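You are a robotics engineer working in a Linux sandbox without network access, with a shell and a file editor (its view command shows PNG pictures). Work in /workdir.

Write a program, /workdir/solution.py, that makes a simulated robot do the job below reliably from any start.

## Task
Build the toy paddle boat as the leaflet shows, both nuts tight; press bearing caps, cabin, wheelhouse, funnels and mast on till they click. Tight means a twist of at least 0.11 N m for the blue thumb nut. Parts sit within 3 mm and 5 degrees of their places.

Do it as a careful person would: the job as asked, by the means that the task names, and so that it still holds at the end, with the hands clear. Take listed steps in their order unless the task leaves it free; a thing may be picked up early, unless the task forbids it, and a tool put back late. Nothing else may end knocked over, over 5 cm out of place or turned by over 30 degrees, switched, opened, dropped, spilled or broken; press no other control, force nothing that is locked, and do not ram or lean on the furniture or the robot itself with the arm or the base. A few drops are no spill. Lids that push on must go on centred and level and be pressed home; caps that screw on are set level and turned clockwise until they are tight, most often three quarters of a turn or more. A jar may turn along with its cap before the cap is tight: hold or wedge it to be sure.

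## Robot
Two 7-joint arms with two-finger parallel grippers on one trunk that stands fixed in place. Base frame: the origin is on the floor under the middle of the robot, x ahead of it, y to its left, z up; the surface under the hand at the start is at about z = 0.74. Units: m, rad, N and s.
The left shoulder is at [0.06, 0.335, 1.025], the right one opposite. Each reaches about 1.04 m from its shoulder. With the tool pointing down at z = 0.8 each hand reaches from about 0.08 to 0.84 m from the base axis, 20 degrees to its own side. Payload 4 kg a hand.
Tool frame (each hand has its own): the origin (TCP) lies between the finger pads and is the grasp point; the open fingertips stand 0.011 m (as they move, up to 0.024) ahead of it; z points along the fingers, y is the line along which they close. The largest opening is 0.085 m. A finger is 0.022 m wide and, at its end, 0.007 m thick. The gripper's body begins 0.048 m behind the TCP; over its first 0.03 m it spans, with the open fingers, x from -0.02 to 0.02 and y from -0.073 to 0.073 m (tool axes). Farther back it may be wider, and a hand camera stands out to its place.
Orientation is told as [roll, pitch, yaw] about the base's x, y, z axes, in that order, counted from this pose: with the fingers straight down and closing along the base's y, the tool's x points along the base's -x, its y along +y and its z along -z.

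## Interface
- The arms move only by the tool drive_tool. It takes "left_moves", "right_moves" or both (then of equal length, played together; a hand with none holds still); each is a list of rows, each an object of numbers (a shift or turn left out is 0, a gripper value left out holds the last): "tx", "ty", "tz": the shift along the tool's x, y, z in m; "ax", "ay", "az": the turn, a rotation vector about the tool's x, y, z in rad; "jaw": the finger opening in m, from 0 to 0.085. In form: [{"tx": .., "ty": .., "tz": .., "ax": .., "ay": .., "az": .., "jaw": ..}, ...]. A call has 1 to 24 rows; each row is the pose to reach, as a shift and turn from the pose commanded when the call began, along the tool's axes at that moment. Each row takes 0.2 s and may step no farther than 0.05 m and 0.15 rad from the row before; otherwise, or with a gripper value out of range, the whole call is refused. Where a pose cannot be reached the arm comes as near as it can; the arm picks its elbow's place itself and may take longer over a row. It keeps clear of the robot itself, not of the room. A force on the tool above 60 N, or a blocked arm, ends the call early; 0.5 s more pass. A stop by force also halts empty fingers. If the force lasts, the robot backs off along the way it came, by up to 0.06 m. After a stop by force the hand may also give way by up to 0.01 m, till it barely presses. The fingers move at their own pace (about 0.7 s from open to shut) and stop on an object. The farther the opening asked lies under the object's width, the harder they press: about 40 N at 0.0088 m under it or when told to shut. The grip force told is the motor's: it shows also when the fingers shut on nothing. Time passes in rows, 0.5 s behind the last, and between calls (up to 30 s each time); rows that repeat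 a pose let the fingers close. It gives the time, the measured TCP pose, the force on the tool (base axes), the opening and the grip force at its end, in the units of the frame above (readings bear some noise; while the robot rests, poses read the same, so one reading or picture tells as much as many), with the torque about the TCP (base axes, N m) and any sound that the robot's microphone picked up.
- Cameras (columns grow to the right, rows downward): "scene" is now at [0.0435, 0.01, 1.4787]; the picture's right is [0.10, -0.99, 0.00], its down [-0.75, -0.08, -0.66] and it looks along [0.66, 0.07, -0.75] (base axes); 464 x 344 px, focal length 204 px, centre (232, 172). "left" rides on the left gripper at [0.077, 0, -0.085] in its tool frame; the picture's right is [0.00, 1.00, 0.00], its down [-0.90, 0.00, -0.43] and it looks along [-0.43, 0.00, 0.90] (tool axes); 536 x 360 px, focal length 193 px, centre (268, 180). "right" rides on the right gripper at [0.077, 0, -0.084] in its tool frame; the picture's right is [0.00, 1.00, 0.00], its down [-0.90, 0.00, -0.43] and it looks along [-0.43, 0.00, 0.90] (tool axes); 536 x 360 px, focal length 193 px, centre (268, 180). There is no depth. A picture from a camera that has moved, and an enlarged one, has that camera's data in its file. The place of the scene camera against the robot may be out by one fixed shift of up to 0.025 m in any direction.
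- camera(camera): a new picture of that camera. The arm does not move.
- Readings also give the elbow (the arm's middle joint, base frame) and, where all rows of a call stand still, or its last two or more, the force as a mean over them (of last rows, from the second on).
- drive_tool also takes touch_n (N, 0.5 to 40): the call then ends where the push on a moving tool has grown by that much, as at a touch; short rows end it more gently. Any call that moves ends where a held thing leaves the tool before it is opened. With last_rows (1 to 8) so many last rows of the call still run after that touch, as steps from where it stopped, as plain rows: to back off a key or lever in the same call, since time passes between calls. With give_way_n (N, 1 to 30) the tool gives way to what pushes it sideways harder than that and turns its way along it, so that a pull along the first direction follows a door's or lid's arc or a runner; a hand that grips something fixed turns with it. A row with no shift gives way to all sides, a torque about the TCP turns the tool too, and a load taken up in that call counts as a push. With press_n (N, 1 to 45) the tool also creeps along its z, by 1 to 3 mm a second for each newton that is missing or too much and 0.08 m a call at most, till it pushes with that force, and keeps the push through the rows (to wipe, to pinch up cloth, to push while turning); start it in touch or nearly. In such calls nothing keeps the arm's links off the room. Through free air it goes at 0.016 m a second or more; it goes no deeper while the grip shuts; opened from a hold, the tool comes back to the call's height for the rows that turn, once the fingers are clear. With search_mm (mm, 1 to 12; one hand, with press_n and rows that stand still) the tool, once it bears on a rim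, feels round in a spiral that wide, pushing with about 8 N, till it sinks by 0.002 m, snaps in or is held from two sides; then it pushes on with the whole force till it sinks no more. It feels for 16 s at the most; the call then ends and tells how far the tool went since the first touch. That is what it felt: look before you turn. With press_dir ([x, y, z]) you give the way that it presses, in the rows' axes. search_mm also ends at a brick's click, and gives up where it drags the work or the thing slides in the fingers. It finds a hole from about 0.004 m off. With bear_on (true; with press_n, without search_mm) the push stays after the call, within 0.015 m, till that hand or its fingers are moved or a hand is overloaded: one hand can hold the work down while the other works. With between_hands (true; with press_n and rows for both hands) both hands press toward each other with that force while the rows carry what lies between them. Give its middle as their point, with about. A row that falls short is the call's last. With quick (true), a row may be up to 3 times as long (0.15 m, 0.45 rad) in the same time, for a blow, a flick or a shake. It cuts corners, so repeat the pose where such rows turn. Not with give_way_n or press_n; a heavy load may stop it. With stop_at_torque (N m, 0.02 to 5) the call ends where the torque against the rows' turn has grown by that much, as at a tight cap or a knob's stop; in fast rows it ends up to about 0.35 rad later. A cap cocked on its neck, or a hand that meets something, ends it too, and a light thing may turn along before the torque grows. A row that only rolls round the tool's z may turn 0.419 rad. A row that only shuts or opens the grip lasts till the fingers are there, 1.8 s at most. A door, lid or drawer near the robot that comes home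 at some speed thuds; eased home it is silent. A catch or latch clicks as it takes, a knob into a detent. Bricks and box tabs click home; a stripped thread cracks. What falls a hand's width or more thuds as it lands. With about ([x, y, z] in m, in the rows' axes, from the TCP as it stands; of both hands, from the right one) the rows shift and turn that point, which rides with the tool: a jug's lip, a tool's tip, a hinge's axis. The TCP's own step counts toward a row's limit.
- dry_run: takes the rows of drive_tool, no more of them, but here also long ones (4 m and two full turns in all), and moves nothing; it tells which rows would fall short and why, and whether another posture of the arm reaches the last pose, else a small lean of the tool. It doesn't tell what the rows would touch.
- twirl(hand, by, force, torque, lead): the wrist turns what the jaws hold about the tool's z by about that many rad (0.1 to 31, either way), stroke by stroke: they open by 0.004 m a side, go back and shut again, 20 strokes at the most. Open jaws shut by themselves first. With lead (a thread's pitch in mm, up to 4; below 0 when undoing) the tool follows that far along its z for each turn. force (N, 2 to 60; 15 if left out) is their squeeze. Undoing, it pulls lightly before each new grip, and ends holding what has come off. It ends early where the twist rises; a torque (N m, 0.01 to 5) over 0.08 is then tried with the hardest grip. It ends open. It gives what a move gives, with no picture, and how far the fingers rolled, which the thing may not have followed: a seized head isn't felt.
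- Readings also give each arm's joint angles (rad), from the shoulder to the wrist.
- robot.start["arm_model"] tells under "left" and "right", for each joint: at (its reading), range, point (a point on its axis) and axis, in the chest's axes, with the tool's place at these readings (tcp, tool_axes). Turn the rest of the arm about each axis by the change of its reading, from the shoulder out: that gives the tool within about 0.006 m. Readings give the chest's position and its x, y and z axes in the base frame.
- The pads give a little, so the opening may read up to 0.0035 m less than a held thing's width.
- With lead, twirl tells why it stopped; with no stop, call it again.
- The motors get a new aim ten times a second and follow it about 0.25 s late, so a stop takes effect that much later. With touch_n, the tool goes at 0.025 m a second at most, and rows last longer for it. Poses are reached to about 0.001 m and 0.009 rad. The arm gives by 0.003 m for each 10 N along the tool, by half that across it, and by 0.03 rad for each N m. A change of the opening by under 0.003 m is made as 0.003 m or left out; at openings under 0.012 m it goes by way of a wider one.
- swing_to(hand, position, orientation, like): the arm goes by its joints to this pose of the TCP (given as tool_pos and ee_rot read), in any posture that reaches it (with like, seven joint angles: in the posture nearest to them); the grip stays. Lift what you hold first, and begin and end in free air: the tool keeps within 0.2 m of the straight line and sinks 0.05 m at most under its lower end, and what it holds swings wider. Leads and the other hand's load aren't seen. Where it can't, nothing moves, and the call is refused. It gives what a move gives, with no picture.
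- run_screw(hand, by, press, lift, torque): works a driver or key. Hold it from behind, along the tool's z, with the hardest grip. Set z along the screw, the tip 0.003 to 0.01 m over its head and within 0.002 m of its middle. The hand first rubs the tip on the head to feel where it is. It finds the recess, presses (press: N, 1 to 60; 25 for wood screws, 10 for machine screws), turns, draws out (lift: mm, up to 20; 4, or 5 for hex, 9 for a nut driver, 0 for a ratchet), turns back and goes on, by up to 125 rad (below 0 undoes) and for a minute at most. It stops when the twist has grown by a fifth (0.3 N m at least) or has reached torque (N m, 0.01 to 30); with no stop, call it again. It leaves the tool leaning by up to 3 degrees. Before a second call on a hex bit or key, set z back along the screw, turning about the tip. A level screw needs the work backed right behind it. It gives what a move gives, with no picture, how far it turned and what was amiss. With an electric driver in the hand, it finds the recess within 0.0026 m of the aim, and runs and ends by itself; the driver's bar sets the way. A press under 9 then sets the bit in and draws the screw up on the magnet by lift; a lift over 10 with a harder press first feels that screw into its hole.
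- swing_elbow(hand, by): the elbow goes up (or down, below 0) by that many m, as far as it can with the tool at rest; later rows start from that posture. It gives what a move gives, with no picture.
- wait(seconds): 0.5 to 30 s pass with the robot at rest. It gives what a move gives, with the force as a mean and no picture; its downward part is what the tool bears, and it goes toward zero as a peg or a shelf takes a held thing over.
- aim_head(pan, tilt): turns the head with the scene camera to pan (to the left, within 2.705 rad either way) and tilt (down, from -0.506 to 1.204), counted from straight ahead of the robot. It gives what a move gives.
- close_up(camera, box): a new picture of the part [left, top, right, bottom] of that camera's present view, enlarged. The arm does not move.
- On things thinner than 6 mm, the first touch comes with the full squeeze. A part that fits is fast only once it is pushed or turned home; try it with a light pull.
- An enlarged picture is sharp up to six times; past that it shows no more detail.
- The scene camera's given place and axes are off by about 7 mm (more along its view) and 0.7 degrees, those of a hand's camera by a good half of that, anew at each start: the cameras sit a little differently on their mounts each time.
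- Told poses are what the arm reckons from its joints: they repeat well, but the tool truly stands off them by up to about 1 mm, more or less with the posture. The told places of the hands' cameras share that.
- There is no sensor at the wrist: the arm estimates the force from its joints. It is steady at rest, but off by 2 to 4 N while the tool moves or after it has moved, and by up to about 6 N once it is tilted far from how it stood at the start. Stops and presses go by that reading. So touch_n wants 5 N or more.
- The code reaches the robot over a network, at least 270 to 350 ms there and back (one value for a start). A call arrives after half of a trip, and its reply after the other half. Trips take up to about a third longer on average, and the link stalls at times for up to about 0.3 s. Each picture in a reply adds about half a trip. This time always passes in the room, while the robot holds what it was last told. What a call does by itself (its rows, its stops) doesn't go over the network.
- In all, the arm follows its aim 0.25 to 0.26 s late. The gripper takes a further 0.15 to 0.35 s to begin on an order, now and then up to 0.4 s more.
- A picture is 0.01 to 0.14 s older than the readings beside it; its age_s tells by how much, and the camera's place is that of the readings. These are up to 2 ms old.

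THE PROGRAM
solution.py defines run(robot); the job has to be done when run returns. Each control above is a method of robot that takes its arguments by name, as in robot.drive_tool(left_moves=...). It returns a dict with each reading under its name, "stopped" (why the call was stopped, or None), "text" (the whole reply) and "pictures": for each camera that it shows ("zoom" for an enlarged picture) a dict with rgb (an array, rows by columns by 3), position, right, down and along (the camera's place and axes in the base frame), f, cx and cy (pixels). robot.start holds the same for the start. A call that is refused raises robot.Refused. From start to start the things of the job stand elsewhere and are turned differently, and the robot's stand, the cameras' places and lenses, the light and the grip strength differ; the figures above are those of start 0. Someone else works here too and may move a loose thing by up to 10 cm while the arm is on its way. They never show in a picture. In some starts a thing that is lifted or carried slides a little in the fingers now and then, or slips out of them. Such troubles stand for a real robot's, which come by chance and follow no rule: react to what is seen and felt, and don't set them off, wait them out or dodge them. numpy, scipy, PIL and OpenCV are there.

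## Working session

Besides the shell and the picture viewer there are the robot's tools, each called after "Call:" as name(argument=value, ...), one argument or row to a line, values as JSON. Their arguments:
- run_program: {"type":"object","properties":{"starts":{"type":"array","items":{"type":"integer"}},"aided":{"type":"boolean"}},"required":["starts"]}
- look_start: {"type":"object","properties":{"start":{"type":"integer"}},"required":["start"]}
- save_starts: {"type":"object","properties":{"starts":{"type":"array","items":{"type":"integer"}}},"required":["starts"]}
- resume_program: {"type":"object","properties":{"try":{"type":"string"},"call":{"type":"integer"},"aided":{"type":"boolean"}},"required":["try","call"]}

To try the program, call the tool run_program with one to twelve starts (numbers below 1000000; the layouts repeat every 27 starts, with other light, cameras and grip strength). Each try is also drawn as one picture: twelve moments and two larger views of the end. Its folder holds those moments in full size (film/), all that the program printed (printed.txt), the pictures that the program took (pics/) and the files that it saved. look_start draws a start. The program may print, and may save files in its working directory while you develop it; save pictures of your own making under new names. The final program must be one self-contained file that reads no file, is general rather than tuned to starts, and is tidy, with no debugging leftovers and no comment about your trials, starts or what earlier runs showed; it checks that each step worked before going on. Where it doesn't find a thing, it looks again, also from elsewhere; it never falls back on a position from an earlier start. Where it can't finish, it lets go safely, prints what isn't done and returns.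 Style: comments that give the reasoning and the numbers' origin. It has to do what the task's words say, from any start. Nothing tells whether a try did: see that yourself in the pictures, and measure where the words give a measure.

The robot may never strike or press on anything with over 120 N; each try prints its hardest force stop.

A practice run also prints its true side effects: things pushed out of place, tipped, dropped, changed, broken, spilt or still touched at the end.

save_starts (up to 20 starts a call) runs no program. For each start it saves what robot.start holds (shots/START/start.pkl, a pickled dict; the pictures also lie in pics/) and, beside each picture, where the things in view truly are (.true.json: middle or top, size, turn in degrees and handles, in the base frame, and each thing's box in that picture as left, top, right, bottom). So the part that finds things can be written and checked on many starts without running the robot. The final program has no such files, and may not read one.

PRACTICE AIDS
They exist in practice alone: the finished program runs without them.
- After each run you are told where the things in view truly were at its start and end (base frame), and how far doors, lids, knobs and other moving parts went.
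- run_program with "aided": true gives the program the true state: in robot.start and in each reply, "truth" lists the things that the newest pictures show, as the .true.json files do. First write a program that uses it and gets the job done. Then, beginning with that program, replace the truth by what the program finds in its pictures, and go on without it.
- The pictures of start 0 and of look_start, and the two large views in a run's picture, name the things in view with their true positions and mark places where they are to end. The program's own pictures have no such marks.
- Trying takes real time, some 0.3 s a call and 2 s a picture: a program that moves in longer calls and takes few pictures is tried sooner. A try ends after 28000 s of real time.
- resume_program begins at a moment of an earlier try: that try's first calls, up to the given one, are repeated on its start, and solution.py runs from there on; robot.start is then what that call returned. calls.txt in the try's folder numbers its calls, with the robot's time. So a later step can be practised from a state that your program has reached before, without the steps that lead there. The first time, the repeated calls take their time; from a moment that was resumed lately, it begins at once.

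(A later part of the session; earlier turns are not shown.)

```bash
cd /workdir && ls runs/021_start7 && grep '^\*' runs/021_start7/log.txt | cut -c1-210 | tail -n 190
```

```text
calls.pkl
calls.txt
ck_108.pkl
ck_128.pkl
ck_162.pkl
ck_196.pkl
ck_218.pkl
ck_238.pkl
ck_268.pkl
ck_290.pkl
ck_331.pkl
ck_352.pkl
ck_37.pkl
ck_372.pkl
ck_396.pkl
ck_422.pkl
ck_446.pkl
ck_536.pkl
ck_67.pkl
ck_769.pkl
ck_88.pkl
film
film.png
log.txt
pics
printed.txt
shots.pkl
solution.py
* load funnel 0.943 [ 0.35 -0.02  0.06] [-2.14 -1.04  0.  ] [0.14 0.14 0.14]
* boat 0.828 [683.77   6.21 740.79] -1.125 [-0.32  0.21 -0.07] [ 0.6  -0.58]
* load funnel 0.971 [ 0.03 -0.02  0.27] [-1.23  0.89  0.  ] [0.13 0.11 0.35]
* fitted cabin 0.521 [0.92 0.36 0.01] [-0.05  0.11  0.15]
* off [ 0.32  0.26 13.48] [ 0.52 -0.18  0.11]
* depth funnel True [-0.08  0.46 10.68]
* search funnel [-2.18 -0.54  2.48]
* fitted funnel 1.0 [-0.91 -0.33  2.08] [ 0.43 -3.65 -0.  ]
* === step 15 funnel
* plan funnel right 5.895 20.8 32.8 tilt 0.296 yaw 0.262 0.184 relay False
* inspect funnel [(0.883, array([ 0.14, -0.01,  0.24]), -0.0)]
* load funnel 0.921 [-0.11 -0.04  0.07] [ 0.39 -2.28  0.  ] [0.15 0.14 0.14]
* boat 0.812 [683.21   6.24 740.66] -1.12 [-0.56  0.03  0.66] [-0.61 -0.55]
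* load funnel 0.944 [0.04 0.   0.29] [0.03 0.35 0.  ] [0.13 0.11 0.34]
* fitted cabin 1.0 [-0.12 -0.21  0.  ] [ 0.02 -0.01  0.75]
* off [ 0.09 -0.08 11.97] [ 2.26  0.51 -4.08]
* depth funnel True [0.59 0.02 4.07]
* search funnel [-0.41 -2.28  4.17]
* boat 0.801 [682.18   3.01 740.82] -1.086 [-1.03 -3.23  0.82] [ 2.77 -1.11]
* load funnel 0.924 [-0.1   0.01  0.19] [ 0.14  5.11 -0.  ] [0.14 0.11 0.34]
* fitted cabin 1.0 [-0.46 -0.11  0.01] [ 0.02 -0.02  1.31]
* off [ 0.03  0.44 12.38] [ 2.08 -2.4   0.2 ]
* depth funnel True [0.43 0.34 4.08]
* search funnel [-1.87 -0.66  3.88]
* boat 0.799 [678.18   2.6  740.77] -1.039 [-4.01 -0.41  0.77] [ 2.54 -0.45]
* load funnel 0.99 [-0.13 -0.01  0.15] [-0.17  3.92  0.  ] [0.13 0.11 0.35]
* fitted cabin 1.0 [-0.08  0.01  0.  ] [ 0.   -0.01  0.56]
* off [-0.5   0.23 12.35] [ 2.06 -2.43  5.27]
* depth funnel True [ 0.3  -0.27  4.25]
* search funnel [-0.7  -0.57  3.95]
* boat 0.805 [675.55   2.98 740.99] -1.021 [-2.63  0.38  0.99] [ 2.76 -0.74]
* TROUBLE the funnel doesn't go into its place
* survey [] hull:0.58(675,2) funnel:0.61(695,-248) mast:0.53(580,-246)
* plan funnel right 5.771 20.8 32.8 tilt 0.149 yaw 0.262 0.548 relay False
* inspect funnel [(0.911, array([0.14, 0.07, 0.24]), 0.0)]
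* load funnel 0.836 [ 0.08 -0.04  0.03] [-0.12 -1.93 -0.  ] [0.15 0.13 0.14]
* boat 0.826 [675.25   2.83 741.01] -1.02 [-0.46  0.01  0.23] [ 0.69 -0.38]
* load funnel 0.955 [0.05 0.06 0.18] [1.4  0.28 0.  ] [0.13 0.11 0.31]
* fitted cabin 0.845 [-0.45 -0.07  0.01] [ 0.05 -0.02  1.07]
* off [-0.52  0.06 12.17] [-0.72  3.54  4.91]
* depth funnel True [ 0.78 -0.14  3.67]
* search funnel [-0.82 -2.74  3.57]
* boat 0.851 [673.98  -1.39 740.91] -0.993 [-1.27 -4.22  0.91] [ 2.67 -0.37]
* load funnel 0.911 [-0.06  0.01  0.14] [0.3  3.74 0.  ] [0.13 0.11 0.31]
* fitted cabin 0.885 [-0.83 -0.32  0.01] [ 0.05 -0.06  2.45]
* off [-0.4  -0.07 12.21] [ 2.88  2.08 -3.45]
* depth funnel True [0.7  0.53 3.51]
* search funnel [-1.2  -0.77  3.71]
* boat 0.859 [670.87  -2.28 740.79] -0.961 [-3.1  -0.89  0.79] [ 2.84 -0.7 ]
* load funnel 0.963 [-0.06  0.01  0.16] [ 0.33  3.19 -0.  ] [0.13 0.11 0.32]
* fitted cabin 0.83 [-0.66 -0.23  0.01] [ 0.05 -0.04  2.41]
* off [-0.14 -0.12 12.38] [-2.46 -0.08  0.99]
* depth funnel True [0.46 0.08 3.98]
* search funnel [0.36 2.68 3.88]
* boat 0.832 [670.35   1.2  740.77] -0.939 [-0.52  3.48  0.77] [ 3.45 -0.65]
* TROUBLE the funnel doesn't go into its place
* survey [] hull:0.57(670,0) funnel:0.61(695,-248) mast:0.54(580,-246)
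* plan funnel right 5.655 20.8 32.8 tilt 0.149 yaw 0.262 0.63 relay False
* inspect funnel [(0.909, array([0.14, 0.02, 0.27]), 0.0)]
* load funnel 0.84 [ 0.06 -0.    0.04] [-5.08 -1.83  0.  ] [0.16 0.13 0.14]
* boat 0.824 [670.33   1.39 740.58] -0.939 [-0.15  0.4  -0.17] [ 1.5  -0.25]
* load funnel 0.977 [ 0.07 -0.07  0.22] [-4.13 -0.01  0.  ] [0.13 0.11 0.31]
* fitted cabin 0.879 [-0.45 -0.39  0.01] [ 0.08 -0.03  3.11]
* off [ 0.03 -0.43 11.54] [ 1.56 -1.05  4.48]
* depth funnel True [0.63 0.17 3.74]
* search funnel [-0.27 -2.43  3.64]
* boat 0.852 [668.03  -1.41 741.16] -0.9 [-2.3  -2.8   1.16] [ 2.42 -0.17]
* load funnel 0.865 [-0.06 -0.05  0.12] [-1.38  3.49  0.  ] [0.13 0.12 0.31]
* fitted cabin 0.863 [-0.51 -0.19  0.01] [ 0.05 -0.04  3.1 ]
* off [ 0.35 -0.24 12.27] [2.71 1.79 2.39]
* depth funnel True [0.75 0.56 3.67]
* search funnel [-1.65 -1.24  3.67]
* boat 0.85 [665.13  -2.7  740.75] -0.85 [-2.9  -1.29  0.75] [ 2.58 -0.37]
* load funnel 0.864 [-0.08 -0.02  0.06] [-0.75  3.18  0.  ] [0.13 0.12 0.31]
* fitted cabin 0.82 [-0.92 -0.19  0.02] [ 0.05 -0.06  2.45]
* off [-0.04  0.13 12.53] [-3.25 -2.99  4.69]
* depth funnel True [0.46 0.23 4.03]
* search funnel [-0.24 -2.27  3.63]
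* boat 0.86 [663.96  -6.14 741.11] -0.81 [-1.17 -3.44  1.11] [ 1.9  -1.14]
* TROUBLE the funnel doesn't go into its place
* survey [] hull:0.56(664,-6) funnel:0.59(694,-247) mast:0.56(580,-246)
* plan funnel right 5.672 20.8 32.8 tilt 0.149 yaw 0.262 0.76 relay False
* inspect funnel [(0.897, array([0.09, 0.08, 0.21]), 0.0)]
* load funnel 0.832 [0.12 0.01 0.1 ] [ 4.26 -3.96 -0.  ] [0.15 0.13 0.14]
* boat 0.819 [663.01  -5.5  740.83] -0.809 [-1.03  0.57  0.19] [0.7 0.8]
* load funnel 0.91 [ 0.12 -0.03  0.43] [-1.16 -0.07  0.  ] [0.12 0.12 0.31]
* fitted cabin 0.727 [-0.42 -1.6   0.02] [ 0.13 -0.04  2.42]
* off [ 0.43  0.19 13.33] [0.01 1.52 4.55]
* depth funnel True [-0.17  0.09  3.53]
* search funnel [-0.67 -2.11  3.13]
* press funnel 10 [-0.87 -2.31  2.93] False
* press funnel 16 [-0.67 -2.11  2.73] False
* press funnel 23 [-0.47 -1.61  1.83] True
* fitted funnel 0.488 [ 0.08 -2.6  -1.9 ] [ 4.86 -1.84 -0.  ]
* === step 16 mast
* plan mast right 5.412 18.2 30.2 tilt 0.296 yaw 0.262 -0.547 relay False
* inspect mast [(0.848, array([ 0.16,  0.28, -0.01]), 0.0)]
* load mast 0.733 [-0.08 -0.04  0.07] [-2.04 -1.77 -0.  ] [0.14 0.13 0.14]
* boat 0.886 [662.4   -9.1  740.85] -0.802 [-0.62 -3.6   0.85] [-0.48 -1.52]
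* load mast 0.812 [0.05 0.01 0.28] [ 0.13  0.44 -0.  ] [0.12 0.11 0.32]
* fitted wheelhouse 0.944 [-0.57  0.66  0.02] [-0.03 -0.01 -2.28]
* off [-0.05  0.27 10.29] [ 0.67 -0.78 -1.25]
* depth mast True [0.15 0.07 3.79]
* search mast [-1.65 -1.03  3.59]
* boat 0.895 [658.41  -9.72 740.77] -0.814 [-3.98 -0.62  0.77] [ 0.21 -1.84]
* load mast 0.851 [0.03 0.01 0.15] [-0.17  1.32 -0.  ] [0.12 0.11 0.32]
* fitted wheelhouse 0.958 [-0.53  0.51  0.02] [-0.02 -0.01 -0.5 ]
* off [ 0.04 -0.01 11.14] [0.94 1.78 2.33]
* depth mast True [ 0.24 -0.01  3.84]
* search mast [ 1.34 -2.61  3.74]
* boat 0.9 [658.25 -14.97 740.69] -0.834 [-0.16 -5.25  0.69] [-1.   -1.84]
* load mast 0.816 [0.   0.   0.04] [-0.14  2.04 -0.  ] [0.12 0.11 0.32]
* fitted wheelhouse 0.972 [-0.52  0.17  0.02] [ 0.   -0.01 -0.18]
* off [-0.09 -0.21 10.89] [3.8  1.13 0.04]
* depth mast True [ 0.21 -0.01  3.89]
* search mast [ 0.31 -2.91  3.69]
* boat 0.914 [657.84 -18.69 740.57] -0.853 [-0.41 -3.72  0.57] [-0.56 -1.98]
* TROUBLE the mast doesn't go into its place
* survey [] hull:0.60(657,-18) mast:0.55(580,-245)
* plan mast right 5.176 18.2 30.2 tilt 0.149 yaw 0.262 -0.33 relay False
* inspect mast [(0.884, array([0.01, 0.03, 0.13]), 0.0)]
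* load mast 0.84 [-0.02 -0.02  0.08] [-1.21 -2.17 -0.  ] [0.15 0.13 0.14]
* boat 0.91 [657.54 -18.39 740.83] -0.854 [-0.38 -0.18  0.32] [-0.04 -2.09]
* load mast 0.903 [0.05 0.01 0.21] [0.17 0.42 0.  ] [0.14 0.11 0.29]
* fitted wheelhouse 0.694 [-0.51  0.26  0.03] [-0.03  0.   -0.07]
* off [ 0.29  0.07 10.84] [0.06 0.24 0.01]
* depth mast True [0.79 0.27 8.64]
* search mast [-3.11  2.87  3.54]
* boat 0.914 [653.91 -15.88 740.98] -0.86 [-3.63  2.51  0.98] [ 1.25 -1.66]
* load mast 0.903 [0.04 0.01 0.05] [0.07 1.37 0.  ] [0.14 0.11 0.29]
* fitted wheelhouse 0.792 [-0.93  0.3   0.04] [-0.04 -0.03 -0.27]
* off [ 0.01 -0.4  10.59] [-1.94  0.3   0.27]
* depth mast True [-0.19  0.    3.79]
* search mast [-0.69  2.7   3.69]
* boat 0.912 [649.92 -12.28 740.35] -0.874 [-3.99  3.6   0.35] [-0.84 -0.78]
* load mast 0.903 [0.03 0.02 0.09] [0.21 1.04 0.  ] [0.14 0.11 0.29]
* fitted wheelhouse 0.763 [-0.26  0.54  0.04] [-0.05  0.   -0.29]
* off [-0.03 -0.25 11.27] [-0.54 -2.3   0.21]
* depth mast True [0.47 0.35 3.87]
* search mast [-0.33 -1.55  3.77]
* boat 0.866 [647.79 -15.11 740.88] -0.896 [-2.13 -2.82  0.88] [ 1.23 -2.02]
* TROUBLE the mast doesn't go into its place
* survey [] hull:0.61(647,-15) mast:0.50(580,-246)
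* plan mast right 4.925 18.2 30.2 tilt 0.149 yaw 0.262 -0.374 relay False
* inspect mast [(0.887, array([0.11, 0.01, 0.15]), -0.0)]
* load mast 0.852 [ 0.04 -0.    0.06] [-0.33 -1.86 -0.  ] [0.15 0.13 0.14]
* boat 0.912 [647.6  -14.8  740.99] -0.896 [-0.18  0.9  -0.08] [-0.19 -1.7 ]
* load mast 0.884 [0.03 0.03 0.16] [0.77 0.72 0.  ] [0.14 0.11 0.28]
* fitted wheelhouse 0.762 [-0.5  -0.01  0.04] [-0.03  0.   -1.14]
* off [ 0.31 -0.39 11.38] [ 2.23 -1.02  0.37]
* depth mast True [ 0.31 -0.09  3.78]
* search mast [-1.29 -0.69  3.68]
* boat 0.887 [643.51 -15.75 740.87] -0.913 [-4.1  -0.95  0.87] [ 0.99 -1.43]
* load mast 0.89 [0.02 0.02 0.06] [0.13 1.41 0.  ] [0.14 0.11 0.29]
* fitted wheelhouse 0.685 [-0.62  0.03  0.03] [-0.   -0.01  0.06]
* off [ 0.02 -0.42 10.75] [ 0.1   1.33 -3.6 ]
* depth mast True [0.32 0.28 3.85]
* search mast [-0.88 -3.02  3.75]
* boat 0.871 [640.9  -20.05 740.71] -0.921 [-2.61 -4.29  0.71] [ 0.73 -1.77]
* load mast 0.903 [0.02 0.02 0.01] [-0.11  1.29  0.  ] [0.14 0.11 0.29]
* fitted wheelhouse 0.762 [-0.72  0.16  0.04] [-0.01 -0.02 -0.16]
* off [-0.46 -0.18 11.26] [ 4.96 -4.7   3.79]
* depth mast True [-0.26 -0.38  3.96]
* search mast [-0.66  3.82  3.86]
* boat 0.919 [637.17 -16.02 740.92] -0.908 [-3.72  4.03  0.92] [ 0.5 -1.4]
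* TROUBLE the mast doesn't go into its place
* survey [] hull:0.63(637,-15) mast:0.51(581,-245)
* plan mast right 4.515 18.2 30.2 tilt 0.149 yaw 0.262 -0.645 relay False
* inspect mast [(0.862, array([ 0.02,  0.05, -0.05]), -0.0)]
* load mast 0.852 [ 0.03 -0.04  0.1 ] [ 0.54 -2.75 -0.  ] [0.15 0.13 0.14]
* boat 0.911 [637.1  -15.49 741.12] -0.906 [-0.55 -0.21  0.14] [-0.21 -2.18]
* load mast 0.884 [0.09 0.03 0.31] [ 0.74  0.52 -0.  ] [0.13 0.12 0.29]
* fitted wheelhouse 0.67 [-0.23  0.18  0.01] [-0.   -0.01  0.58]
* off [ 0.23  0.17 11.29] [ 0.29 -1.74 -1.72]
* depth mast True [0.23 0.17 7.79]
* search mast [-1.67 -0.83  3.69]
* boat 0.904 [633.04 -17.07 740.62] -0.924 [-4.06 -1.58  0.62] [ 0.15 -2.49]
* load mast 0.89 [0.04 0.02 0.13] [ 0.01  0.54 -0.  ] [0.13 0.12 0.29]
* fitted wheelhouse 0.632 [-0.42  0.56  0.02] [-0.02 -0.02  0.61]
* off [-0.37 -0.1  11.01] [ 3.75 -3.73  1.45]
* depth mast True [ 0.23 -0.    3.91]
* search mast [-2.37 -1.1   3.71]
* boat 0.912 [628.43 -18.98 740.57] -0.95 [-4.61 -1.9   0.57] [-0.79 -2.4 ]
* load mast 0.897 [0.04 0.02 0.06] [-0.2   0.55 -0.  ] [0.13 0.12 0.29]
* fitted wheelhouse 0.651 [-0.37  0.89  0.02] [-0.04 -0.02  0.2 ]
* off [-0.82 -0.42 11.17] [-0.11  1.25  1.34]
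* depth mast True [ 0.48 -0.12  3.97]
* search mast [-1.92 -2.42  3.77]
* boat 0.908 [624.84 -21.84 740.59] -0.974 [-3.58 -2.87  0.59] [-0.65 -2.5 ]
* TROUBLE the mast doesn't go into its place
```

```bash
cd /workdir && for s in 2 4 7 16; do echo "== $s"; grep -E '^\* (depth|search|TROUBLE|twirl|plan|changed|slid)|press .* True' runs/021_start$s/log.txt | cut -c1-120 | awk '/plan/{printf "\n"} {printf "%s | ", $0}' | sed 's/\* //g; s/relay False//g; s/  */ /g' | cut -c1-420; echo; done; python3 tools/slides.py 021_start2 021_start4 021_start7 021_start16 | cut -c1-200
```

```text
== 2

plan weight left 3.977 24.0 36.0 tilt 0.149 yaw -0.0 0.04 | depth weight True [ 0.34 -0.4 0.08] | 
plan weight left 2.942 24.0 36.0 tilt 0.0 yaw -0.262 -0.483 | depth weight True [ 0.33 -0.34 0.32] | 
plan float left 4.801 35.7 47.7 tilt 0.0 yaw -1.384 -1.792 | depth float True [ 0.05 -0.18 0.23] | 
plan wheel left 4.507 48.4 60.4 tilt 0.0 yaw -1.448 -1.792 | depth wheel True [ 0.31 -0.04 -0.1 ] | 
plan cap left 5.942 29.8 41.8 tilt 0.149 yaw 0.12 -0.222 | depth cap True [-0.31 -0.21 1.25] | press cap 23 [-0.31 -0.11 0.25] True | 
plan cap left 4.006 29.8 41.8 tilt 0.0 yaw 0.205 -0.222 | depth cap True [-0.48 -0.12 1.36] | press cap 23 [-0.38 -0.02 -0.04] True | 
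plan deck right 6.097 61.9 73.9 tilt 0.435 yaw -0.238 -0.226 | depth deck True [0.27 0.17 0.28] | 
plan nut right 3.812 21.6 33.6 tilt 0.149 yaw 1.047 0.817 | depth nut True [ 0.4 0.49 10.64] | search nut [-3. -3.11 6.54] | twirl 7.096 14.992 [ 1.2 -0.46 -2.2 ] 0.265 -2.174 | twirl 5.588 14.992 [-0.81 -0.17 -2.19] 0.263 -2.172 | twirl 2.167 7.784 [-0.94 -0.26 -0.67] 0.263 -0.318 | twirl 0.833 0.017 [-0.7 0.65 1.07] 0.263 0.235 | 
plan nut right 5.721 21.6 33.6 tilt 0.435 yaw 0.262 1.068 | depth nut True [ 0.26 -0.09 10.86] | search nut [-1.14 -3.89 6.86] | twirl 6.82 14.992 [ 3.89 2.13 -1.52] 2.015 -0.422 | twirl 5.168 14.992 [-0.06 1.04 -2.47] 2.019 -0.416 | twirl 2.045 7.435 [ 0.64 0.54 -0.24] 2.02 -1.688 | twirl 0.53 0.035 [0.01 0.32 0.07] 2.021 1.993 | 
plan purple sailor right 6.505 17.4 29.4 tilt 0.296 yaw 0.0 1.091 | depth purple sailor True [0.36 0.24 0.78] | 
plan green sailor right 5.873 17.4 29.4 tilt 0.149 yaw 0.262 1.338 | depth green sailor True [0.37 0.23 6.45] | search green sailor [-4.83 1.93 0.65] | 
plan ring right 2.672 34.0 46.0 tilt 0.0 yaw 0.262 0.8 | changed ring False [('ring', 0.64, [582.0, -150.0])] | 
plan ring right 2.672 34.0 46.0 tilt 0.0 yaw 0.262 0.8 | depth ring True [0.04 0.26 0.62] | 
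plan cabin left 4.752 67.9 79.9 tilt 0.296 yaw -0.229 -0.278 | depth cabin True [ 0.19 -0.44 2.41] | press cabin 38 [ 0.09 -0.74 0.51] True | 
plan wheelhouse left 9.853 31.9 43.9 tilt 0.565 yaw -0.933 -0.273 | depth wheelhouse True [ 0.27 -0.12 8.94] | search wheelhouse [-0.63 0.28 5.54] | depth wheelhouse True [-0.12 -0.28 2.97] | press wheelhouse 30 [-0.12 -0.38 1.07] True | 
plan funnel right 5.203 20.8 32.8 tilt 0.435 yaw 0.0 1.033 | depth funnel True [0.14 0.1 9.78] | search funnel [-1.16 -1.3 3.38] | press funnel 23 [-1.06 -1.7 1.38] True | 
plan funnel left 7.044 20.8 32.8 tilt 0.565 yaw -0.785 -0.537 | depth funnel True [0.12 0.02 3.35] | press funnel 30 [0.12 0.02 1.65] True | 
plan mast right 4.508 18.2 30.2 tilt 0.296 yaw 0.262 1.035 | depth mast True [ 0.31 -0.15 7.6 ] | search mast [-0.79 -3.65 3.1 ] | press mast 23 [-0.79 -3.65 1.5 ] True | 

== 4

plan weight left 3.323 24.0 36.0 tilt 0.0 yaw -0.262 -0.279 | depth weight True [0.4 0.06 0.15] | 
plan weight left 3.007 24.0 36.0 tilt 0.0 yaw 0.0 -0.802 | depth weight True [-0. -0.2 0.3] | 
plan float left 4.435 35.7 47.7 tilt 0.0 yaw -1.254 1.03 | depth float True [0.59 0.18 0.08] | 
plan wheel left 4.893 48.4 60.4 tilt 0.149 yaw -0.989 1.031 | depth wheel True [ 0.04 0.27 -0.22] | 
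plan cap left 6.593 29.8 41.8 tilt 0.149 yaw 0.029 -0.539 | depth cap True [-0.57 0.22 1.35] | press cap 23 [-0.07 0.12 -0.15] True | 
plan cap left 4.063 29.8 41.8 tilt 0.0 yaw -0.092 -0.541 | depth cap True [-0.33 -0.01 1.3 ] | press cap 16 [-0.23 0.19 -0. ] True | 
plan deck right 8.529 61.9 73.9 tilt 0.565 yaw 0.048 -0.54 | depth deck True [ 0.46 0.47 -0.39] | 
plan nut right 3.407 21.6 33.6 tilt 0.149 yaw 0.262 1.028 | depth nut True [ 0.27 0.21 10.86] | search nut [ 0.37 -0.19 6.76] | twirl 6.977 14.992 [ 1. -0.92 -2.38] 0.32 -2.116 | twirl 4.494 14.992 [ 0.29 0.63 -1.79] 0.319 -2.121 | twirl 2.006 7.505 [-1.15 0.55 -0.81] 0.318 -0.221 | twirl 1.173 0.035 [0.03 0.46 0.13] 0.319 0.218 | 
plan nut right 5.31 21.6 33.6 tilt 0.435 yaw -0.262 1.05 | depth nut True [-0.24 -0.09 6.57] | twirl 7.006 14.992 [0.77 1.82 0.69] 2.052 -0.384 | twirl 4.456 14.992 [ 0.28 0.59 -0.56] 2.055 -0.386 | twirl 2.408 7.435 [-0.23 -0.7 -0.01] 2.055 -1.66 | twirl 1.111 0.017 [-0.56 0.41 1.69] 2.055 2.02 | 
plan purple sailor right 6.353 17.4 29.4 tilt 0.296 yaw 0.262 0.806 | depth purple sailor True [0.11 0.27 0.42] | 
plan green sailor right 5.666 17.4 29.4 tilt 0.149 yaw 0.262 1.059 | depth green sailor True [0.24 0.49 0.7 ] | 
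plan ring right 2.437 34.0 46.0 tilt 0.0 yaw 0.262 0.796 | depth ring True [ 0.49 -0.1 0.25] | 
plan cabin left 5.989 67.9 79.9 tilt 0.435 yaw -0.145 -0.516 | depth cabin True [ 0.38 -0.24 2.16] | press cabin 38 [ 0.78 -0.44 -0.04] True | 
plan wheelhouse left 3.819 31.9 43.9 tilt 0.149 yaw 0.152 -0.509 | depth wheelhouse True [ 0.61 -0.59 2.48] | press wheelhouse 23 [ 0.21 -0.49 0.98] True | 
plan funnel right 5.122 20.8 32.8 tilt 0.435 yaw -0.0 0.8 | depth funnel True [-0.05 -0.19 9.98] | search funnel [-1.05 -1.89 1.78] | 
plan funnel left 8.761 20.8 32.8 tilt 0.565 yaw -0.785 -0.772 | depth funnel True [ 0.59 -0.05 3.83] | search funnel [-2.11 0.85 3.73] | depth funnel True [ 0.1 -0.07 4.09] | search funnel [-1.4 -0.77 3.69] | depth funnel True [0.38 0.06 4.17] | search funnel [-2.92 -0.74 4.07] | TROUBLE the funnel doesn't go into its place | 
plan funnel left 8.661 20.8 32.8 tilt 0.565 yaw -0.785 -0.608 | depth funnel True [ 0.58 -0.24 4.16] | search funnel [-2.92 0.36 3.96] | depth funnel True [ 0.15 -0.07 4.01] | search funnel [-2.35 -0.47 3.81] | depth funnel True [ 0.84 -0.01 4.13] | search funnel [-0.86 -2.41 3.93] | TROUBLE the funnel doesn't go into its place | 
plan funnel right 8.158 20.8 32.8 tilt 0.435 yaw 0.0 -0.224 | depth funnel True [0.35 0.16 3.4 ] | press funnel 30 [ 0.65 -0.14 1.7 ] True | 
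plan mast right 4.501 18.2 30.2 tilt 0.296 yaw 0.0 1.086 | depth mast True [0.48 0.12 2.92] | press mast 23 [-0.02 -0.08 1.62] True | 

== 7

plan weight right 6.818 24.0 36.0 tilt 0.296 yaw 0.785 0.953 | depth weight True [ 0.52 0.43 -0.1 ] | 
plan weight left 4.858 24.0 36.0 tilt 0.149 yaw 0.0 0.432 | depth weight True [ 0.17 -0.45 0.23] | 
plan float left 4.103 35.7 47.7 tilt 0.149 yaw 1.241 -1.14 | depth float True [ 0.24 -0.34 0.68] | 
plan wheel left 3.438 48.4 60.4 tilt 0.0 yaw -1.324 -1.14 | depth wheel True [ 0.02 0.33 -0.18] | 
plan cap left 4.258 29.8 41.8 tilt 0.0 yaw 0.032 0.432 | depth cap True [-0.15 0.51 1.41] | press cap 30 [ 0.05 0.41 -0.29] True | 
plan cap left 4.341 29.8 41.8 tilt 0.0 yaw 0.109 0.429 | depth cap True [-0.13 0.1 1.82] | press cap 30 [-0.13 0. 0.32] True | 
plan deck right 5.304 61.9 73.9 tilt 0.296 yaw 0.061 0.425 | depth deck True [0.8 0.72 0.56] | 
plan nut left 4.316 21.6 33.6 tilt 0.296 yaw -0.785 -0.365 | depth nut True [-0.26 -0.05 6.97] | twirl 7.39 14.992 [ 0.38 -1.41 -1.09] 0.191 -2.256 | twirl 5.372 14.992 [-0.58 -0.4 -0.97] 0.189 -2.252 | twirl 2.205 7.784 [-1.35 -0.63 0.1 ] 0.189 -0.447 | twirl 0.985 0.035 [-0.57 -0.35 0.72] 0.189 0.053 | 
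plan nut left 2.953 21.6 33.6 tilt 0.0 yaw 0.262 -0.895 | depth nut True [ 0.06 -0.1 7.06] | twirl 7.308 14.992 [ 1.85 1.27 -0.81] 1.95 -0.486 | twirl 4.581 14.992 [-0.71 0.61 -0.28] 1.952 -0.489 | twirl 2.202 7.453 [0.07 1.35 0.6 ] 1.952 -1.643 | twirl 1.335 0.035 [ 0.62 0.64 -0.23] 1.951 1.852 | twirl 1.397 0.035 [-0.09 0.75 0.4 ] 1.951 1.858 | twirl 1.175 0.052 [-0.26 0. 1.43] 1.951 1.858 | 
plan purple sailor left 6.272 17.4 29.4 tilt 0.296 yaw -0.785 -1.178 | depth purple sailor True [ 0.35 -0.23 0.82] | 
plan green sailor right 6.541 17.4 29.4 tilt 0.435 yaw -0.262 0.908 | depth green sailor True [ 0.37 -0.41 1.21] | 
plan ring right 5.297 34.0 46.0 tilt 0.296 yaw 0.524 1.433 | changed ring False [('ring', 0.62, [637.0, -77.0])] | 
plan ring right 5.355 34.0 46.0 tilt 0.296 yaw 0.524 1.435 | depth ring True [0.19 0.07 1.1 ] | 
plan cabin left 5.159 67.9 79.9 tilt 0.296 yaw 0.312 0.388 | depth cabin True [-0.11 -0.08 2.1 ] | press cabin 30 [ 0.39 -0.38 0.4 ] True | 
plan wheelhouse left 5.999 31.9 43.9 tilt 0.435 yaw 0.271 0.389 | depth wheelhouse True [ 0.49 -0.47 2.73] | press wheelhouse 23 [ 0.29 -0.07 1.13] True | 
plan funnel right 6.016 20.8 32.8 tilt 0.435 yaw -0.0 1.438 | depth funnel True [ 0.01 -0.42 9.95] | search funnel [-1.09 -0.92 3.85] | depth funnel True [0.43 0.06 9.52] | search funnel [-0.57 2.66 4.42] | depth funnel True [0.46 0.27 9.84] | search funnel [-0.94 -1.03 4.54] | TROUBLE the funnel doesn't go into its place | 
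plan funnel right 5.951 20.8 32.8 tilt 0.296 yaw 0.0 0.182 | depth funnel True [-0.08 0.46 10.68] | search funnel [-2.18 -0.54 2.48] | 
plan funnel right 5.895 20.8 32.8 tilt 0.296 yaw 0.262 0.184 | depth funnel True [0.59 0.02 4.07] | search funnel [-0.41 -2.28 4.17] | depth funnel True [0.43 0.34 4.08] | search funnel [-1.87 -0.66 3.88] | depth funnel True [ 0.3 -0.27 4.25] | search funnel [-0.7 -0.57 3.95] | TROUBLE the funnel doesn't go into its place | 
plan funnel right 5.771 20.8 32.8 tilt 0.149 yaw 0.262 0.548 | depth funnel True [ 0.78 -0.14 3.67] | search funnel [-0.82 -2.74 3.57] | depth funnel True [0.7 0.53 3.51] | search funnel [-1.2 -0.77 3.71] | depth funnel True [0.46 0.08 3.98] | search funnel [0.36 2.68 3.88] | TROUBLE the funnel doesn't go into its place | 
plan funnel right 5.655 20.8 32.8 tilt 0.149 yaw 0.262 0.63 | depth funnel True [0.63 0.17 3.74] | search funnel [-0.27 -2.43 3.64] | depth funnel True [0.75 0.56 3.67] | search funnel [-1.65 -1.24 3.67] | depth funnel True [0.46 0.23 4.03] | search funnel [-0.24 -2.27 3.63] | TROUBLE the funnel doesn't go into its place | 
plan funnel right 5.672 20.8 32.8 tilt 0.149 yaw 0.262 0.76 | depth funnel True [-0.17 0.09 3.53] | search funnel [-0.67 -2.11 3.13] | press funnel 23 [-0.47 -1.61 1.83] True | 
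plan mast right 5.412 18.2 30.2 tilt 0.296 yaw 0.262 -0.547 | depth mast True [0.15 0.07 3.79] | search mast [-1.65 -1.03 3.59] | depth mast True [ 0.24 -0.01 3.84] | search mast [ 1.34 -2.61 3.74] | depth mast True [ 0.21 -0.01 3.89] | search mast [ 0.31 -2.91 3.69] | TROUBLE the mast doesn't go into its place | 
plan mast right 5.176 18.2 30.2 tilt 0.149 yaw 0.262 -0.33 | depth mast True [0.79 0.27 8.64] | search mast [-3.11 2.87 3.54] | depth mast True [-0.19 0. 3.79] | search mast [-0.69 2.7 3.69] | depth mast True [0.47 0.35 3.87] | search mast [-0.33 -1.55 3.77] | TROUBLE the mast doesn't go into its place | 
plan mast right 4.925 18.2 30.2 tilt 0.149 yaw 0.262 -0.374 | depth mast True [ 0.31 -0.09 3.78] | search mast [-1.29 -0.69 3.68] | depth mast True [0.32 0.28 3.85] | search mast [-0.88 -3.02 3.75] | depth mast True [-0.26 -0.38 3.96] | search mast [-0.66 3.82 3.86] | TROUBLE the mast doesn't go into its place | 
plan mast right 4.515 18.2 30.2 tilt 0.149 yaw 0.262 -0.645 | depth mast True [0.23 0.17 7.79] | search mast [-1.67 -0.83 3.69] | depth mast True [ 0.23 -0. 3.91] | search mast [-2.37 -1.1 3.71] | depth mast True [ 0.48 -0.12 3.97] | search mast [-1.92 -2.42 3.77] | TROUBLE the mast doesn't go into its place | 

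== 16

plan weight left 3.971 24.0 36.0 tilt 0.149 yaw -0.0 0.003 | depth weight True [ 0.41 -0.01 0.27] | 
plan weight left 2.943 24.0 36.0 tilt 0.0 yaw -0.262 -0.521 | depth weight True [ 0.34 -0.08 1.09] | 
plan float left 4.592 35.7 47.7 tilt 0.0 yaw -1.4 -1.83 | depth float True [ 0.7 -0.04 -0.03] | 
plan wheel left 4.994 48.4 60.4 tilt 0.0 yaw -1.573 -1.828 | depth wheel True [ 0.43 -0.05 -0.22] | 
plan cap left 5.962 29.8 41.8 tilt 0.149 yaw -0.137 -0.258 | depth cap True [-0.25 -0.01 1.22] | press cap 23 [-0.15 0.39 0.02] True | 
plan cap left 4.87 29.8 41.8 tilt 0.149 yaw 0.411 -0.258 | depth cap True [-0.51 -0.33 1.83] | press cap 23 [-0.31 -0.33 0.33] True | 
plan deck right 6.906 61.9 73.9 tilt 0.565 yaw 0.584 -0.257 | TROUBLE the fingers did not close on the deck | 
plan deck right 5.37 61.9 73.9 tilt 0.296 yaw 0.601 -0.263 | depth deck True [0.4 0.57 0.9 ] | 
plan nut right 3.476 21.6 33.6 tilt 0.149 yaw 0.262 0.783 | depth nut True [ 0.28 0.01 11.8 ] | search nut [-1.62 -2.69 6.7 ] | twirl 7.493 14.992 [ 1.82 -1.2 -0.69] 0.256 -2.188 | twirl 4.861 14.992 [-0.68 -0.51 -0.36] 0.253 -2.186 | twirl 2.34 7.505 [-0.66 -0.13 -1.14] 0.254 -0.341 | twirl 1.079 0.017 [0.35 0.15 0.12] 0.254 0.224 | 
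plan nut right 5.342 21.6 33.6 tilt 0.435 yaw 0.262 1.309 | depth nut True [-0.21 0.06 7.2 ] | twirl 7.471 14.992 [ 1.7 1.67 -0.97] 1.999 -0.435 | twirl 4.877 14.992 [ 0.25 0.55 -1.68] 2.002 -0.437 | twirl 2.585 7.557 [ 0.02 0.76 -0.08] 2.003 -1.698 | twirl 1.268 0.035 [-0.57 -0.29 -0.07] 2.003 1.802 | twirl 1.108 0.052 [0.09 0.82 0.89] 2.003 1.812 | 
plan purple sailor right 6.479 17.4 29.4 tilt 0.296 yaw 0.262 1.058 | depth purple sailor True [ 0.19 -0.03 0.94] | 
plan green sailor right 4.72 17.4 29.4 tilt 0.0 yaw 0.524 1.308 | depth green sailor True [0.08 0.1 1.13] | 
plan ring right 2.51 34.0 46.0 tilt 0.0 yaw 0.262 0.783 | changed ring False [('ring', 0.62, [582.0, -157.0])] | 
plan ring right 2.51 34.0 46.0 tilt 0.0 yaw 0.262 0.783 | depth ring True [0.43 0.51 1.13] | 
plan cabin left 4.94 67.9 79.9 tilt 0.296 yaw 0.298 -0.264 | depth cabin True [-0.4 -0.2 6.08] | search cabin [-4.1 0.6 2.58] | press cabin 16 [-3.7 0.2 1.18] True | 
plan wheelhouse left 3.845 31.9 43.9 tilt 0.149 yaw -0.064 -0.259 | depth wheelhouse True [ 0.67 -0.45 2.94] | press wheelhouse 30 [ 0.47 -0.25 1.34] True | 
plan funnel right 4.511 20.8 32.8 tilt 0.296 yaw -0.0 0.786 | depth funnel True [-0.07 0.36 3.25] | press funnel 23 [-0.17 1.06 1.25] True | 
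plan funnel right 7.839 20.8 32.8 tilt 0.435 yaw -0.0 -0.261 | depth funnel True [0.12 0.07 3.61] | search funnel [-1.08 -0.23 3.51] | depth funnel True [0.52 0.33 9.66] | search funnel [-1.38 -0.87 3.56] | depth funnel True [ 0.51 -0.12 3.74] | search funnel [-1.19 0.88 3.74] | TROUBLE the funnel doesn't go into its place | 
plan funnel right 6.799 20.8 32.8 tilt 0.296 yaw 0.0 -0.081 | depth funnel True [ 0.9 -0.19 9.19] | search funnel [-1.9 -2.39 3.39] | press funnel 23 [-1.8 -2.69 1.69] True | 
plan mast right 4.608 18.2 30.2 tilt 0.296 yaw -0.0 1.232 | depth mast True [0.11 0.14 3.56] | search mast [-0.29 2.54 3.36] | press mast 23 [-0.09 2.74 1.86] True | 

021_start2
   #417 STOP stopped in row 6 (left hand): it sank and bears again, or is held from two sides; the commanded pose is now the measured one
   #445 red funnel slid [227.9 224.1 -27.1] yaw -59 w 20.3 {'tilt': 0, 'foot_top_z': [0.74, 0.778]}
   #448 red funnel slid [35.2  1.3 33.4] yaw 0 w 20.3 {'tilt': 0, 'foot_top_z': [0.74, 0.778]}
   #452 STOP stopped in row 6 (right hand): it sank and bears again, or is held from two sides; the commanded pose is now the measured one
   #497 orange life ring slid [  80.   231.6 -111.3] yaw -44 w 17.5 {'tilt': 0, 'foot_top_z': [0.782, 0.792]}
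   #500 orange life ring slid [42.9  1.1 10.9] yaw 0 w 17.5 {'tilt': 0, 'foot_top_z': [0.782, 0.792]}
021_start4
   #104 orange float block slid [-1.9  0.5 -0.2] yaw -0 w 36.0 {'tilt': 0, 'foot_top_z': [0.809, 0.837]}
   #124 yellow paddle wheel slid [-1.7  0.2 -0.3] yaw 0 w 48.0 {'tilt': 11, 'foot_top_z': [0.804, 0.868]}
   #208 cream deck slid [ 1.5 -0.5  1.1] yaw -0 w 62.0 {'tilt': 0, 'foot_top_z': [0.811, 0.827]}
   #278 blue thumb nut slid [-1.   1.2 -0.2] yaw -0 w 22.0 {'tilt': 0, 'foot_top_z': [0.813, 0.831]}
   #419 blue wheelhouse slid [-0.8 -1.3 -0.2] yaw -0 w 32.1 {'tilt': 0, 'foot_top_z': [0.844, 0.879]}
   #450 STOP stopped in row 6 (right hand): it sank and bears again, or is held from two sides; the commanded pose is now the measured one
   #468 orange life ring slid [-209.8  246.  -298.1] yaw -1 w 20.9 {'tilt': 0, 'foot_top_z': [0.782, 0.792]}
   #471 orange life ring slid [26.1  0.7 42.9] yaw 0 w 20.9 {'tilt': 0, 'foot_top_z': [0.782, 0.792]}
   #479 orange life ring slid [  9.3  -1.8 -17.8] yaw 4 w 20.9 {'tilt': 0, 'foot_top_z': [0.782, 0.792]}
   #481 orange life ring slid [-10.    2.3  18. ] yaw -3 w 20.9 {'tilt': 0, 'foot_top_z': [0.782, 0.792]}
   #489 orange life ring slid [  9.4   1.1 -16.7] yaw 3 w 20.9 {'tilt': 0, 'foot_top_z': [0.782, 0.792]}
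   #491 orange life ring slid [-9.7 -1.7 16.8] yaw -3 w 20.9 {'tilt': 0, 'foot_top_z': [0.782, 0.792]}
   #499 orange life ring slid [ 10.4   0.2 -17.3] yaw 3 w 20.9 {'tilt': 0, 'foot_top_z': [0.782, 0.792]}
   #536 orange life ring slid [-205.   249.9 -294.2] yaw -10 w 20.9 {'tilt': 0, 'foot_top_z': [0.782, 0.792]}
   #539 orange life ring slid [25.  -0.4 42.7] yaw -1 w 20.9 {'tilt': 0, 'foot_top_z': [0.782, 0.792]}
   #547 orange life ring slid [ 13.2  -0.6 -15.9] yaw 2 w 20.9 {'tilt': 0, 'foot_top_z': [0.782, 0.792]}
   #549 orange life ring slid [-13.7   1.   16. ] yaw -2 w 20.9 {'tilt': 0, 'foot_top_z': [0.782, 0.792]}
   #557 orange life ring slid [ 10.5  -3.  -18.2] yaw 3 w 20.9 {'tilt': 0, 'foot_top_z': [0.782, 0.792]}
   #559 orange life ring slid [-10.9   1.5  17.4] yaw -3 w 20.9 {'tilt': 0, 'foot_top_z': [0.782, 0.792]}
   #567 orange life ring slid [ 11.9   2.4 -17.6] yaw 2 w 20.9 {'tilt': 0, 'foot_top_z': [0.782, 0.792]}
   #603 orange life ring slid [ -71.7  388.9 -176. ] yaw 12 w 20.4 {'tilt': 0, 'foot_top_z': [0.782, 0.792]}
   #606 orange life ring slid [31.4 -0.8 37.7] yaw 0 w 20.4 {'tilt': 0, 'foot_top_z': [0.782, 0.792]}
   #628 orange life ring slid [  94.9  315.1 -109.2] yaw -62 w 18.1 {'tilt': 0, 'foot_top_z': [0.782, 0.792]}
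   #631 orange life ring slid [42.4  1.  13.7] yaw -0 w 18.1 {'tilt': 0, 'foot_top_z': [0.782, 0.792]}
021_start7
   #343 purple sailor slid [-0.5 -0.4  1.5] yaw 1 w 17.5 {'tilt': 0, 'foot_top_z': [0.813, 0.85]}
   #346 purple sailor slid [ 1.2  0.5 -0.9] yaw -0 w 17.5 {'tilt': 0, 'foot_top_z': [0.811, 0.847]}
   #457 red funnel slid [318.2 160.9  16.7] yaw -82 w 20.5 {'tilt': 0, 'foot_top_z': [0.74, 0.778]}
   #460 red funnel slid [33.3 -3.5 34.3] yaw -1 w 20.5 {'tilt': 0, 'foot_top_z': [0.74, 0.778]}
   #464 STOP stopped in row 6 (right hand): it sank and bears again, or is held from two sides; the commanded pose is now the measured one
   #468 red funnel slid [  6.9   0.9 -14.2] yaw 0 w 20.5 {'tilt': 0, 'foot_top_z': [0.74, 0.778]}
   #470 red funnel slid [-6.6  1.5 15.4] yaw 0 w 20.5 {'tilt': 0, 'foot_top_z': [0.74, 0.778]}
   #478 red funnel slid [  5.8  -0.4 -13.9] yaw -0 w 20.5 {'tilt': 0, 'foot_top_z': [0.74, 0.778]}
   #480 red funnel slid [-2.9 -5.6 16.3] yaw -1 w 20.5 {'tilt': 0, 'foot_top_z': [0.74, 0.778]}
   #489 red funnel slid [  6.7  -0.6 -15.5] yaw 0 w 20.5 {'tilt': 0, 'foot_top_z': [0.74, 0.778]}
   #524 red funnel slid [  61.   414.  -110.5] yaw -11 w 20.5 {'tilt': 0, 'foot_top_z': [0.74, 0.778]}
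   #527 red funnel slid [37.1  0.3 31.1] yaw 0 w 20.5 {'tilt': 0, 'foot_top_z': [0.74, 0.778]}
   #531 STOP stopped in row 6 (right hand): it sank and bears again, or is held from two sides; the commanded pose is now the measured one
   #780 green sailor slid [  84.1  221.8 -110. ] yaw 47 w 17.9 {'tilt': 0, 'foot_top_z': [0.782, 0.818]}
   #783 green sailor slid [44.2 -2.2 13. ] yaw -0 w 17.9 {'tilt': 0, 'foot_top_z': [0.782, 0.818]}
   #792 green sailor slid [2.8 2.2 1.5] yaw -0 w 17.9 {'tilt': 0, 'foot_top_z': [0.782, 0.818]}
   #794 green sailor slid [-2.6 -2.1 -1.7] yaw 1 w 17.9 {'tilt': 0, 'foot_top_z': [0.782, 0.818]}
   #802 green sailor slid [-3.7  4.5  0.3] yaw -1 w 17.9 {'tilt': 0, 'foot_top_z': [0.782, 0.818]}
   #804 green sailor slid [ 2.3 -4.8  0.2] yaw 1 w 17.9 {'tilt': 0, 'foot_top_z': [0.782, 0.818]}
   #813 green sailor slid [0.8 4.2 0.5] yaw -1 w 17.9 {'tilt': 0, 'foot_top_z': [0.782, 0.818]}
   #849 green sailor slid [  72.5  217.1 -120.3] yaw 34 w 17.9 {'tilt': 0, 'foot_top_z': [0.782, 0.818]}
   #852 green sailor slid [44.8 -0.3  6.4] yaw 0 w 17.9 {'tilt': 0, 'foot_top_z': [0.782, 0.818]}
   #861 green sailor slid [ 4.6 -1.4  0. ] yaw -1 w 17.9 {'tilt': 0, 'foot_top_z': [0.782, 0.818]}
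   #863 green sailor slid [-4.6  1.1 -0.1] yaw 0 w 17.9 {'tilt': 0, 'foot_top_z': [0.782, 0.818]}
   #872 green sailor slid [ 4.3 -2.9  1.3] yaw -1 w 17.9 {'tilt': 0, 'foot_top_z': [0.782, 0.818]}
   #874 green sailor slid [-4.8  2.1 -1.3] yaw 1 w 17.9 {'tilt': 0, 'foot_top_z': [0.782, 0.818]}
   #883 green sailor slid [1.5 4.2 0.6] yaw -1 w 17.9 {'tilt': 0, 'foot_top_z': [0.782, 0.818]}
   #919 green sailor slid [  61.7  222.6 -124.7] yaw 36 w 17.9 {'tilt': 0, 'foot_top_z': [0.782, 0.818]}
   #922 green sailor slid [44.6  0.5  7.7] yaw 0 w 17.9 {'tilt': 0, 'foot_top_z': [0.782, 0.818]}
   #931 green sailor slid [2.7 2.2 1.5] yaw -1 w 17.9 {'tilt': 0, 'foot_top_z': [0.782, 0.818]}
   #933 green sailor slid [-2.5 -2.3 -1.3] yaw 0 w 17.9 {'tilt': 0, 'foot_top_z': [0.782, 0.818]}
   #941 green sailor slid [1.  5.1 0.9] yaw 0 w 17.9 {'tilt': 0, 'foot_top_z': [0.782, 0.818]}
   #943 green sailor slid [-0.9 -5.  -1.3] yaw 1 w 17.9 {'tilt': 0, 'foot_top_z': [0.782, 0.818]}
   #951 green sailor slid [ 4.7 -3.7  1.2] yaw 1 w 17.9 {'tilt': 0, 'foot_top_z': [0.782, 0.818]}
   #987 orange life ring slid [  29.3  165.  -129.4] yaw 52 w 17.9 {'tilt': 0, 'foot_top_z': [0.782, 0.792]}
   #990 orange life ring slid [44.7 -0.6  8.3] yaw 0 w 17.9 {'tilt': 0, 'foot_top_z': [0.782, 0.792]}
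   #999 orange life ring slid [1.4 3.1 1. ] yaw -1 w 17.9 {'tilt': 0, 'foot_top_z': [0.782, 0.792]}
   #1001 orange life ring slid [-2.  -3.8 -1.3] yaw 1 w 17.9 {'tilt': 0, 'foot_top_z': [0.782, 0.792]}
   #1009 orange life ring slid [1.8 4.9 2.1] yaw -2 w 17.9 {'tilt': 0, 'foot_top_z': [0.782, 0.792]}
   #1011 orange life ring slid [-2.2 -4.4 -1.4] yaw 1 w 17.9 {'tilt': 0, 'foot_top_z': [0.782, 0.792]}
   #1019 orange life ring slid [0.6 5.5 0.7] yaw -1 w 17.9 {'tilt': 0, 'foot_top_z': [0.782, 0.792]}
021_start16
   #375 green sailor slid [1.6 0.  0.1] yaw 0 w 17.6 {'tilt': 0, 'foot_top_z': [0.829, 0.865]}
   #470 red funnel slid [248.4 285.1 -47.5] yaw -45 w 20.9 {'tilt': 0, 'foot_top_z': [0.74, 0.778]}
   #473 red funnel slid [38.5  0.4 27.1] yaw 0 w 20.9 {'tilt': 0, 'foot_top_z': [0.74, 0.778]}
```

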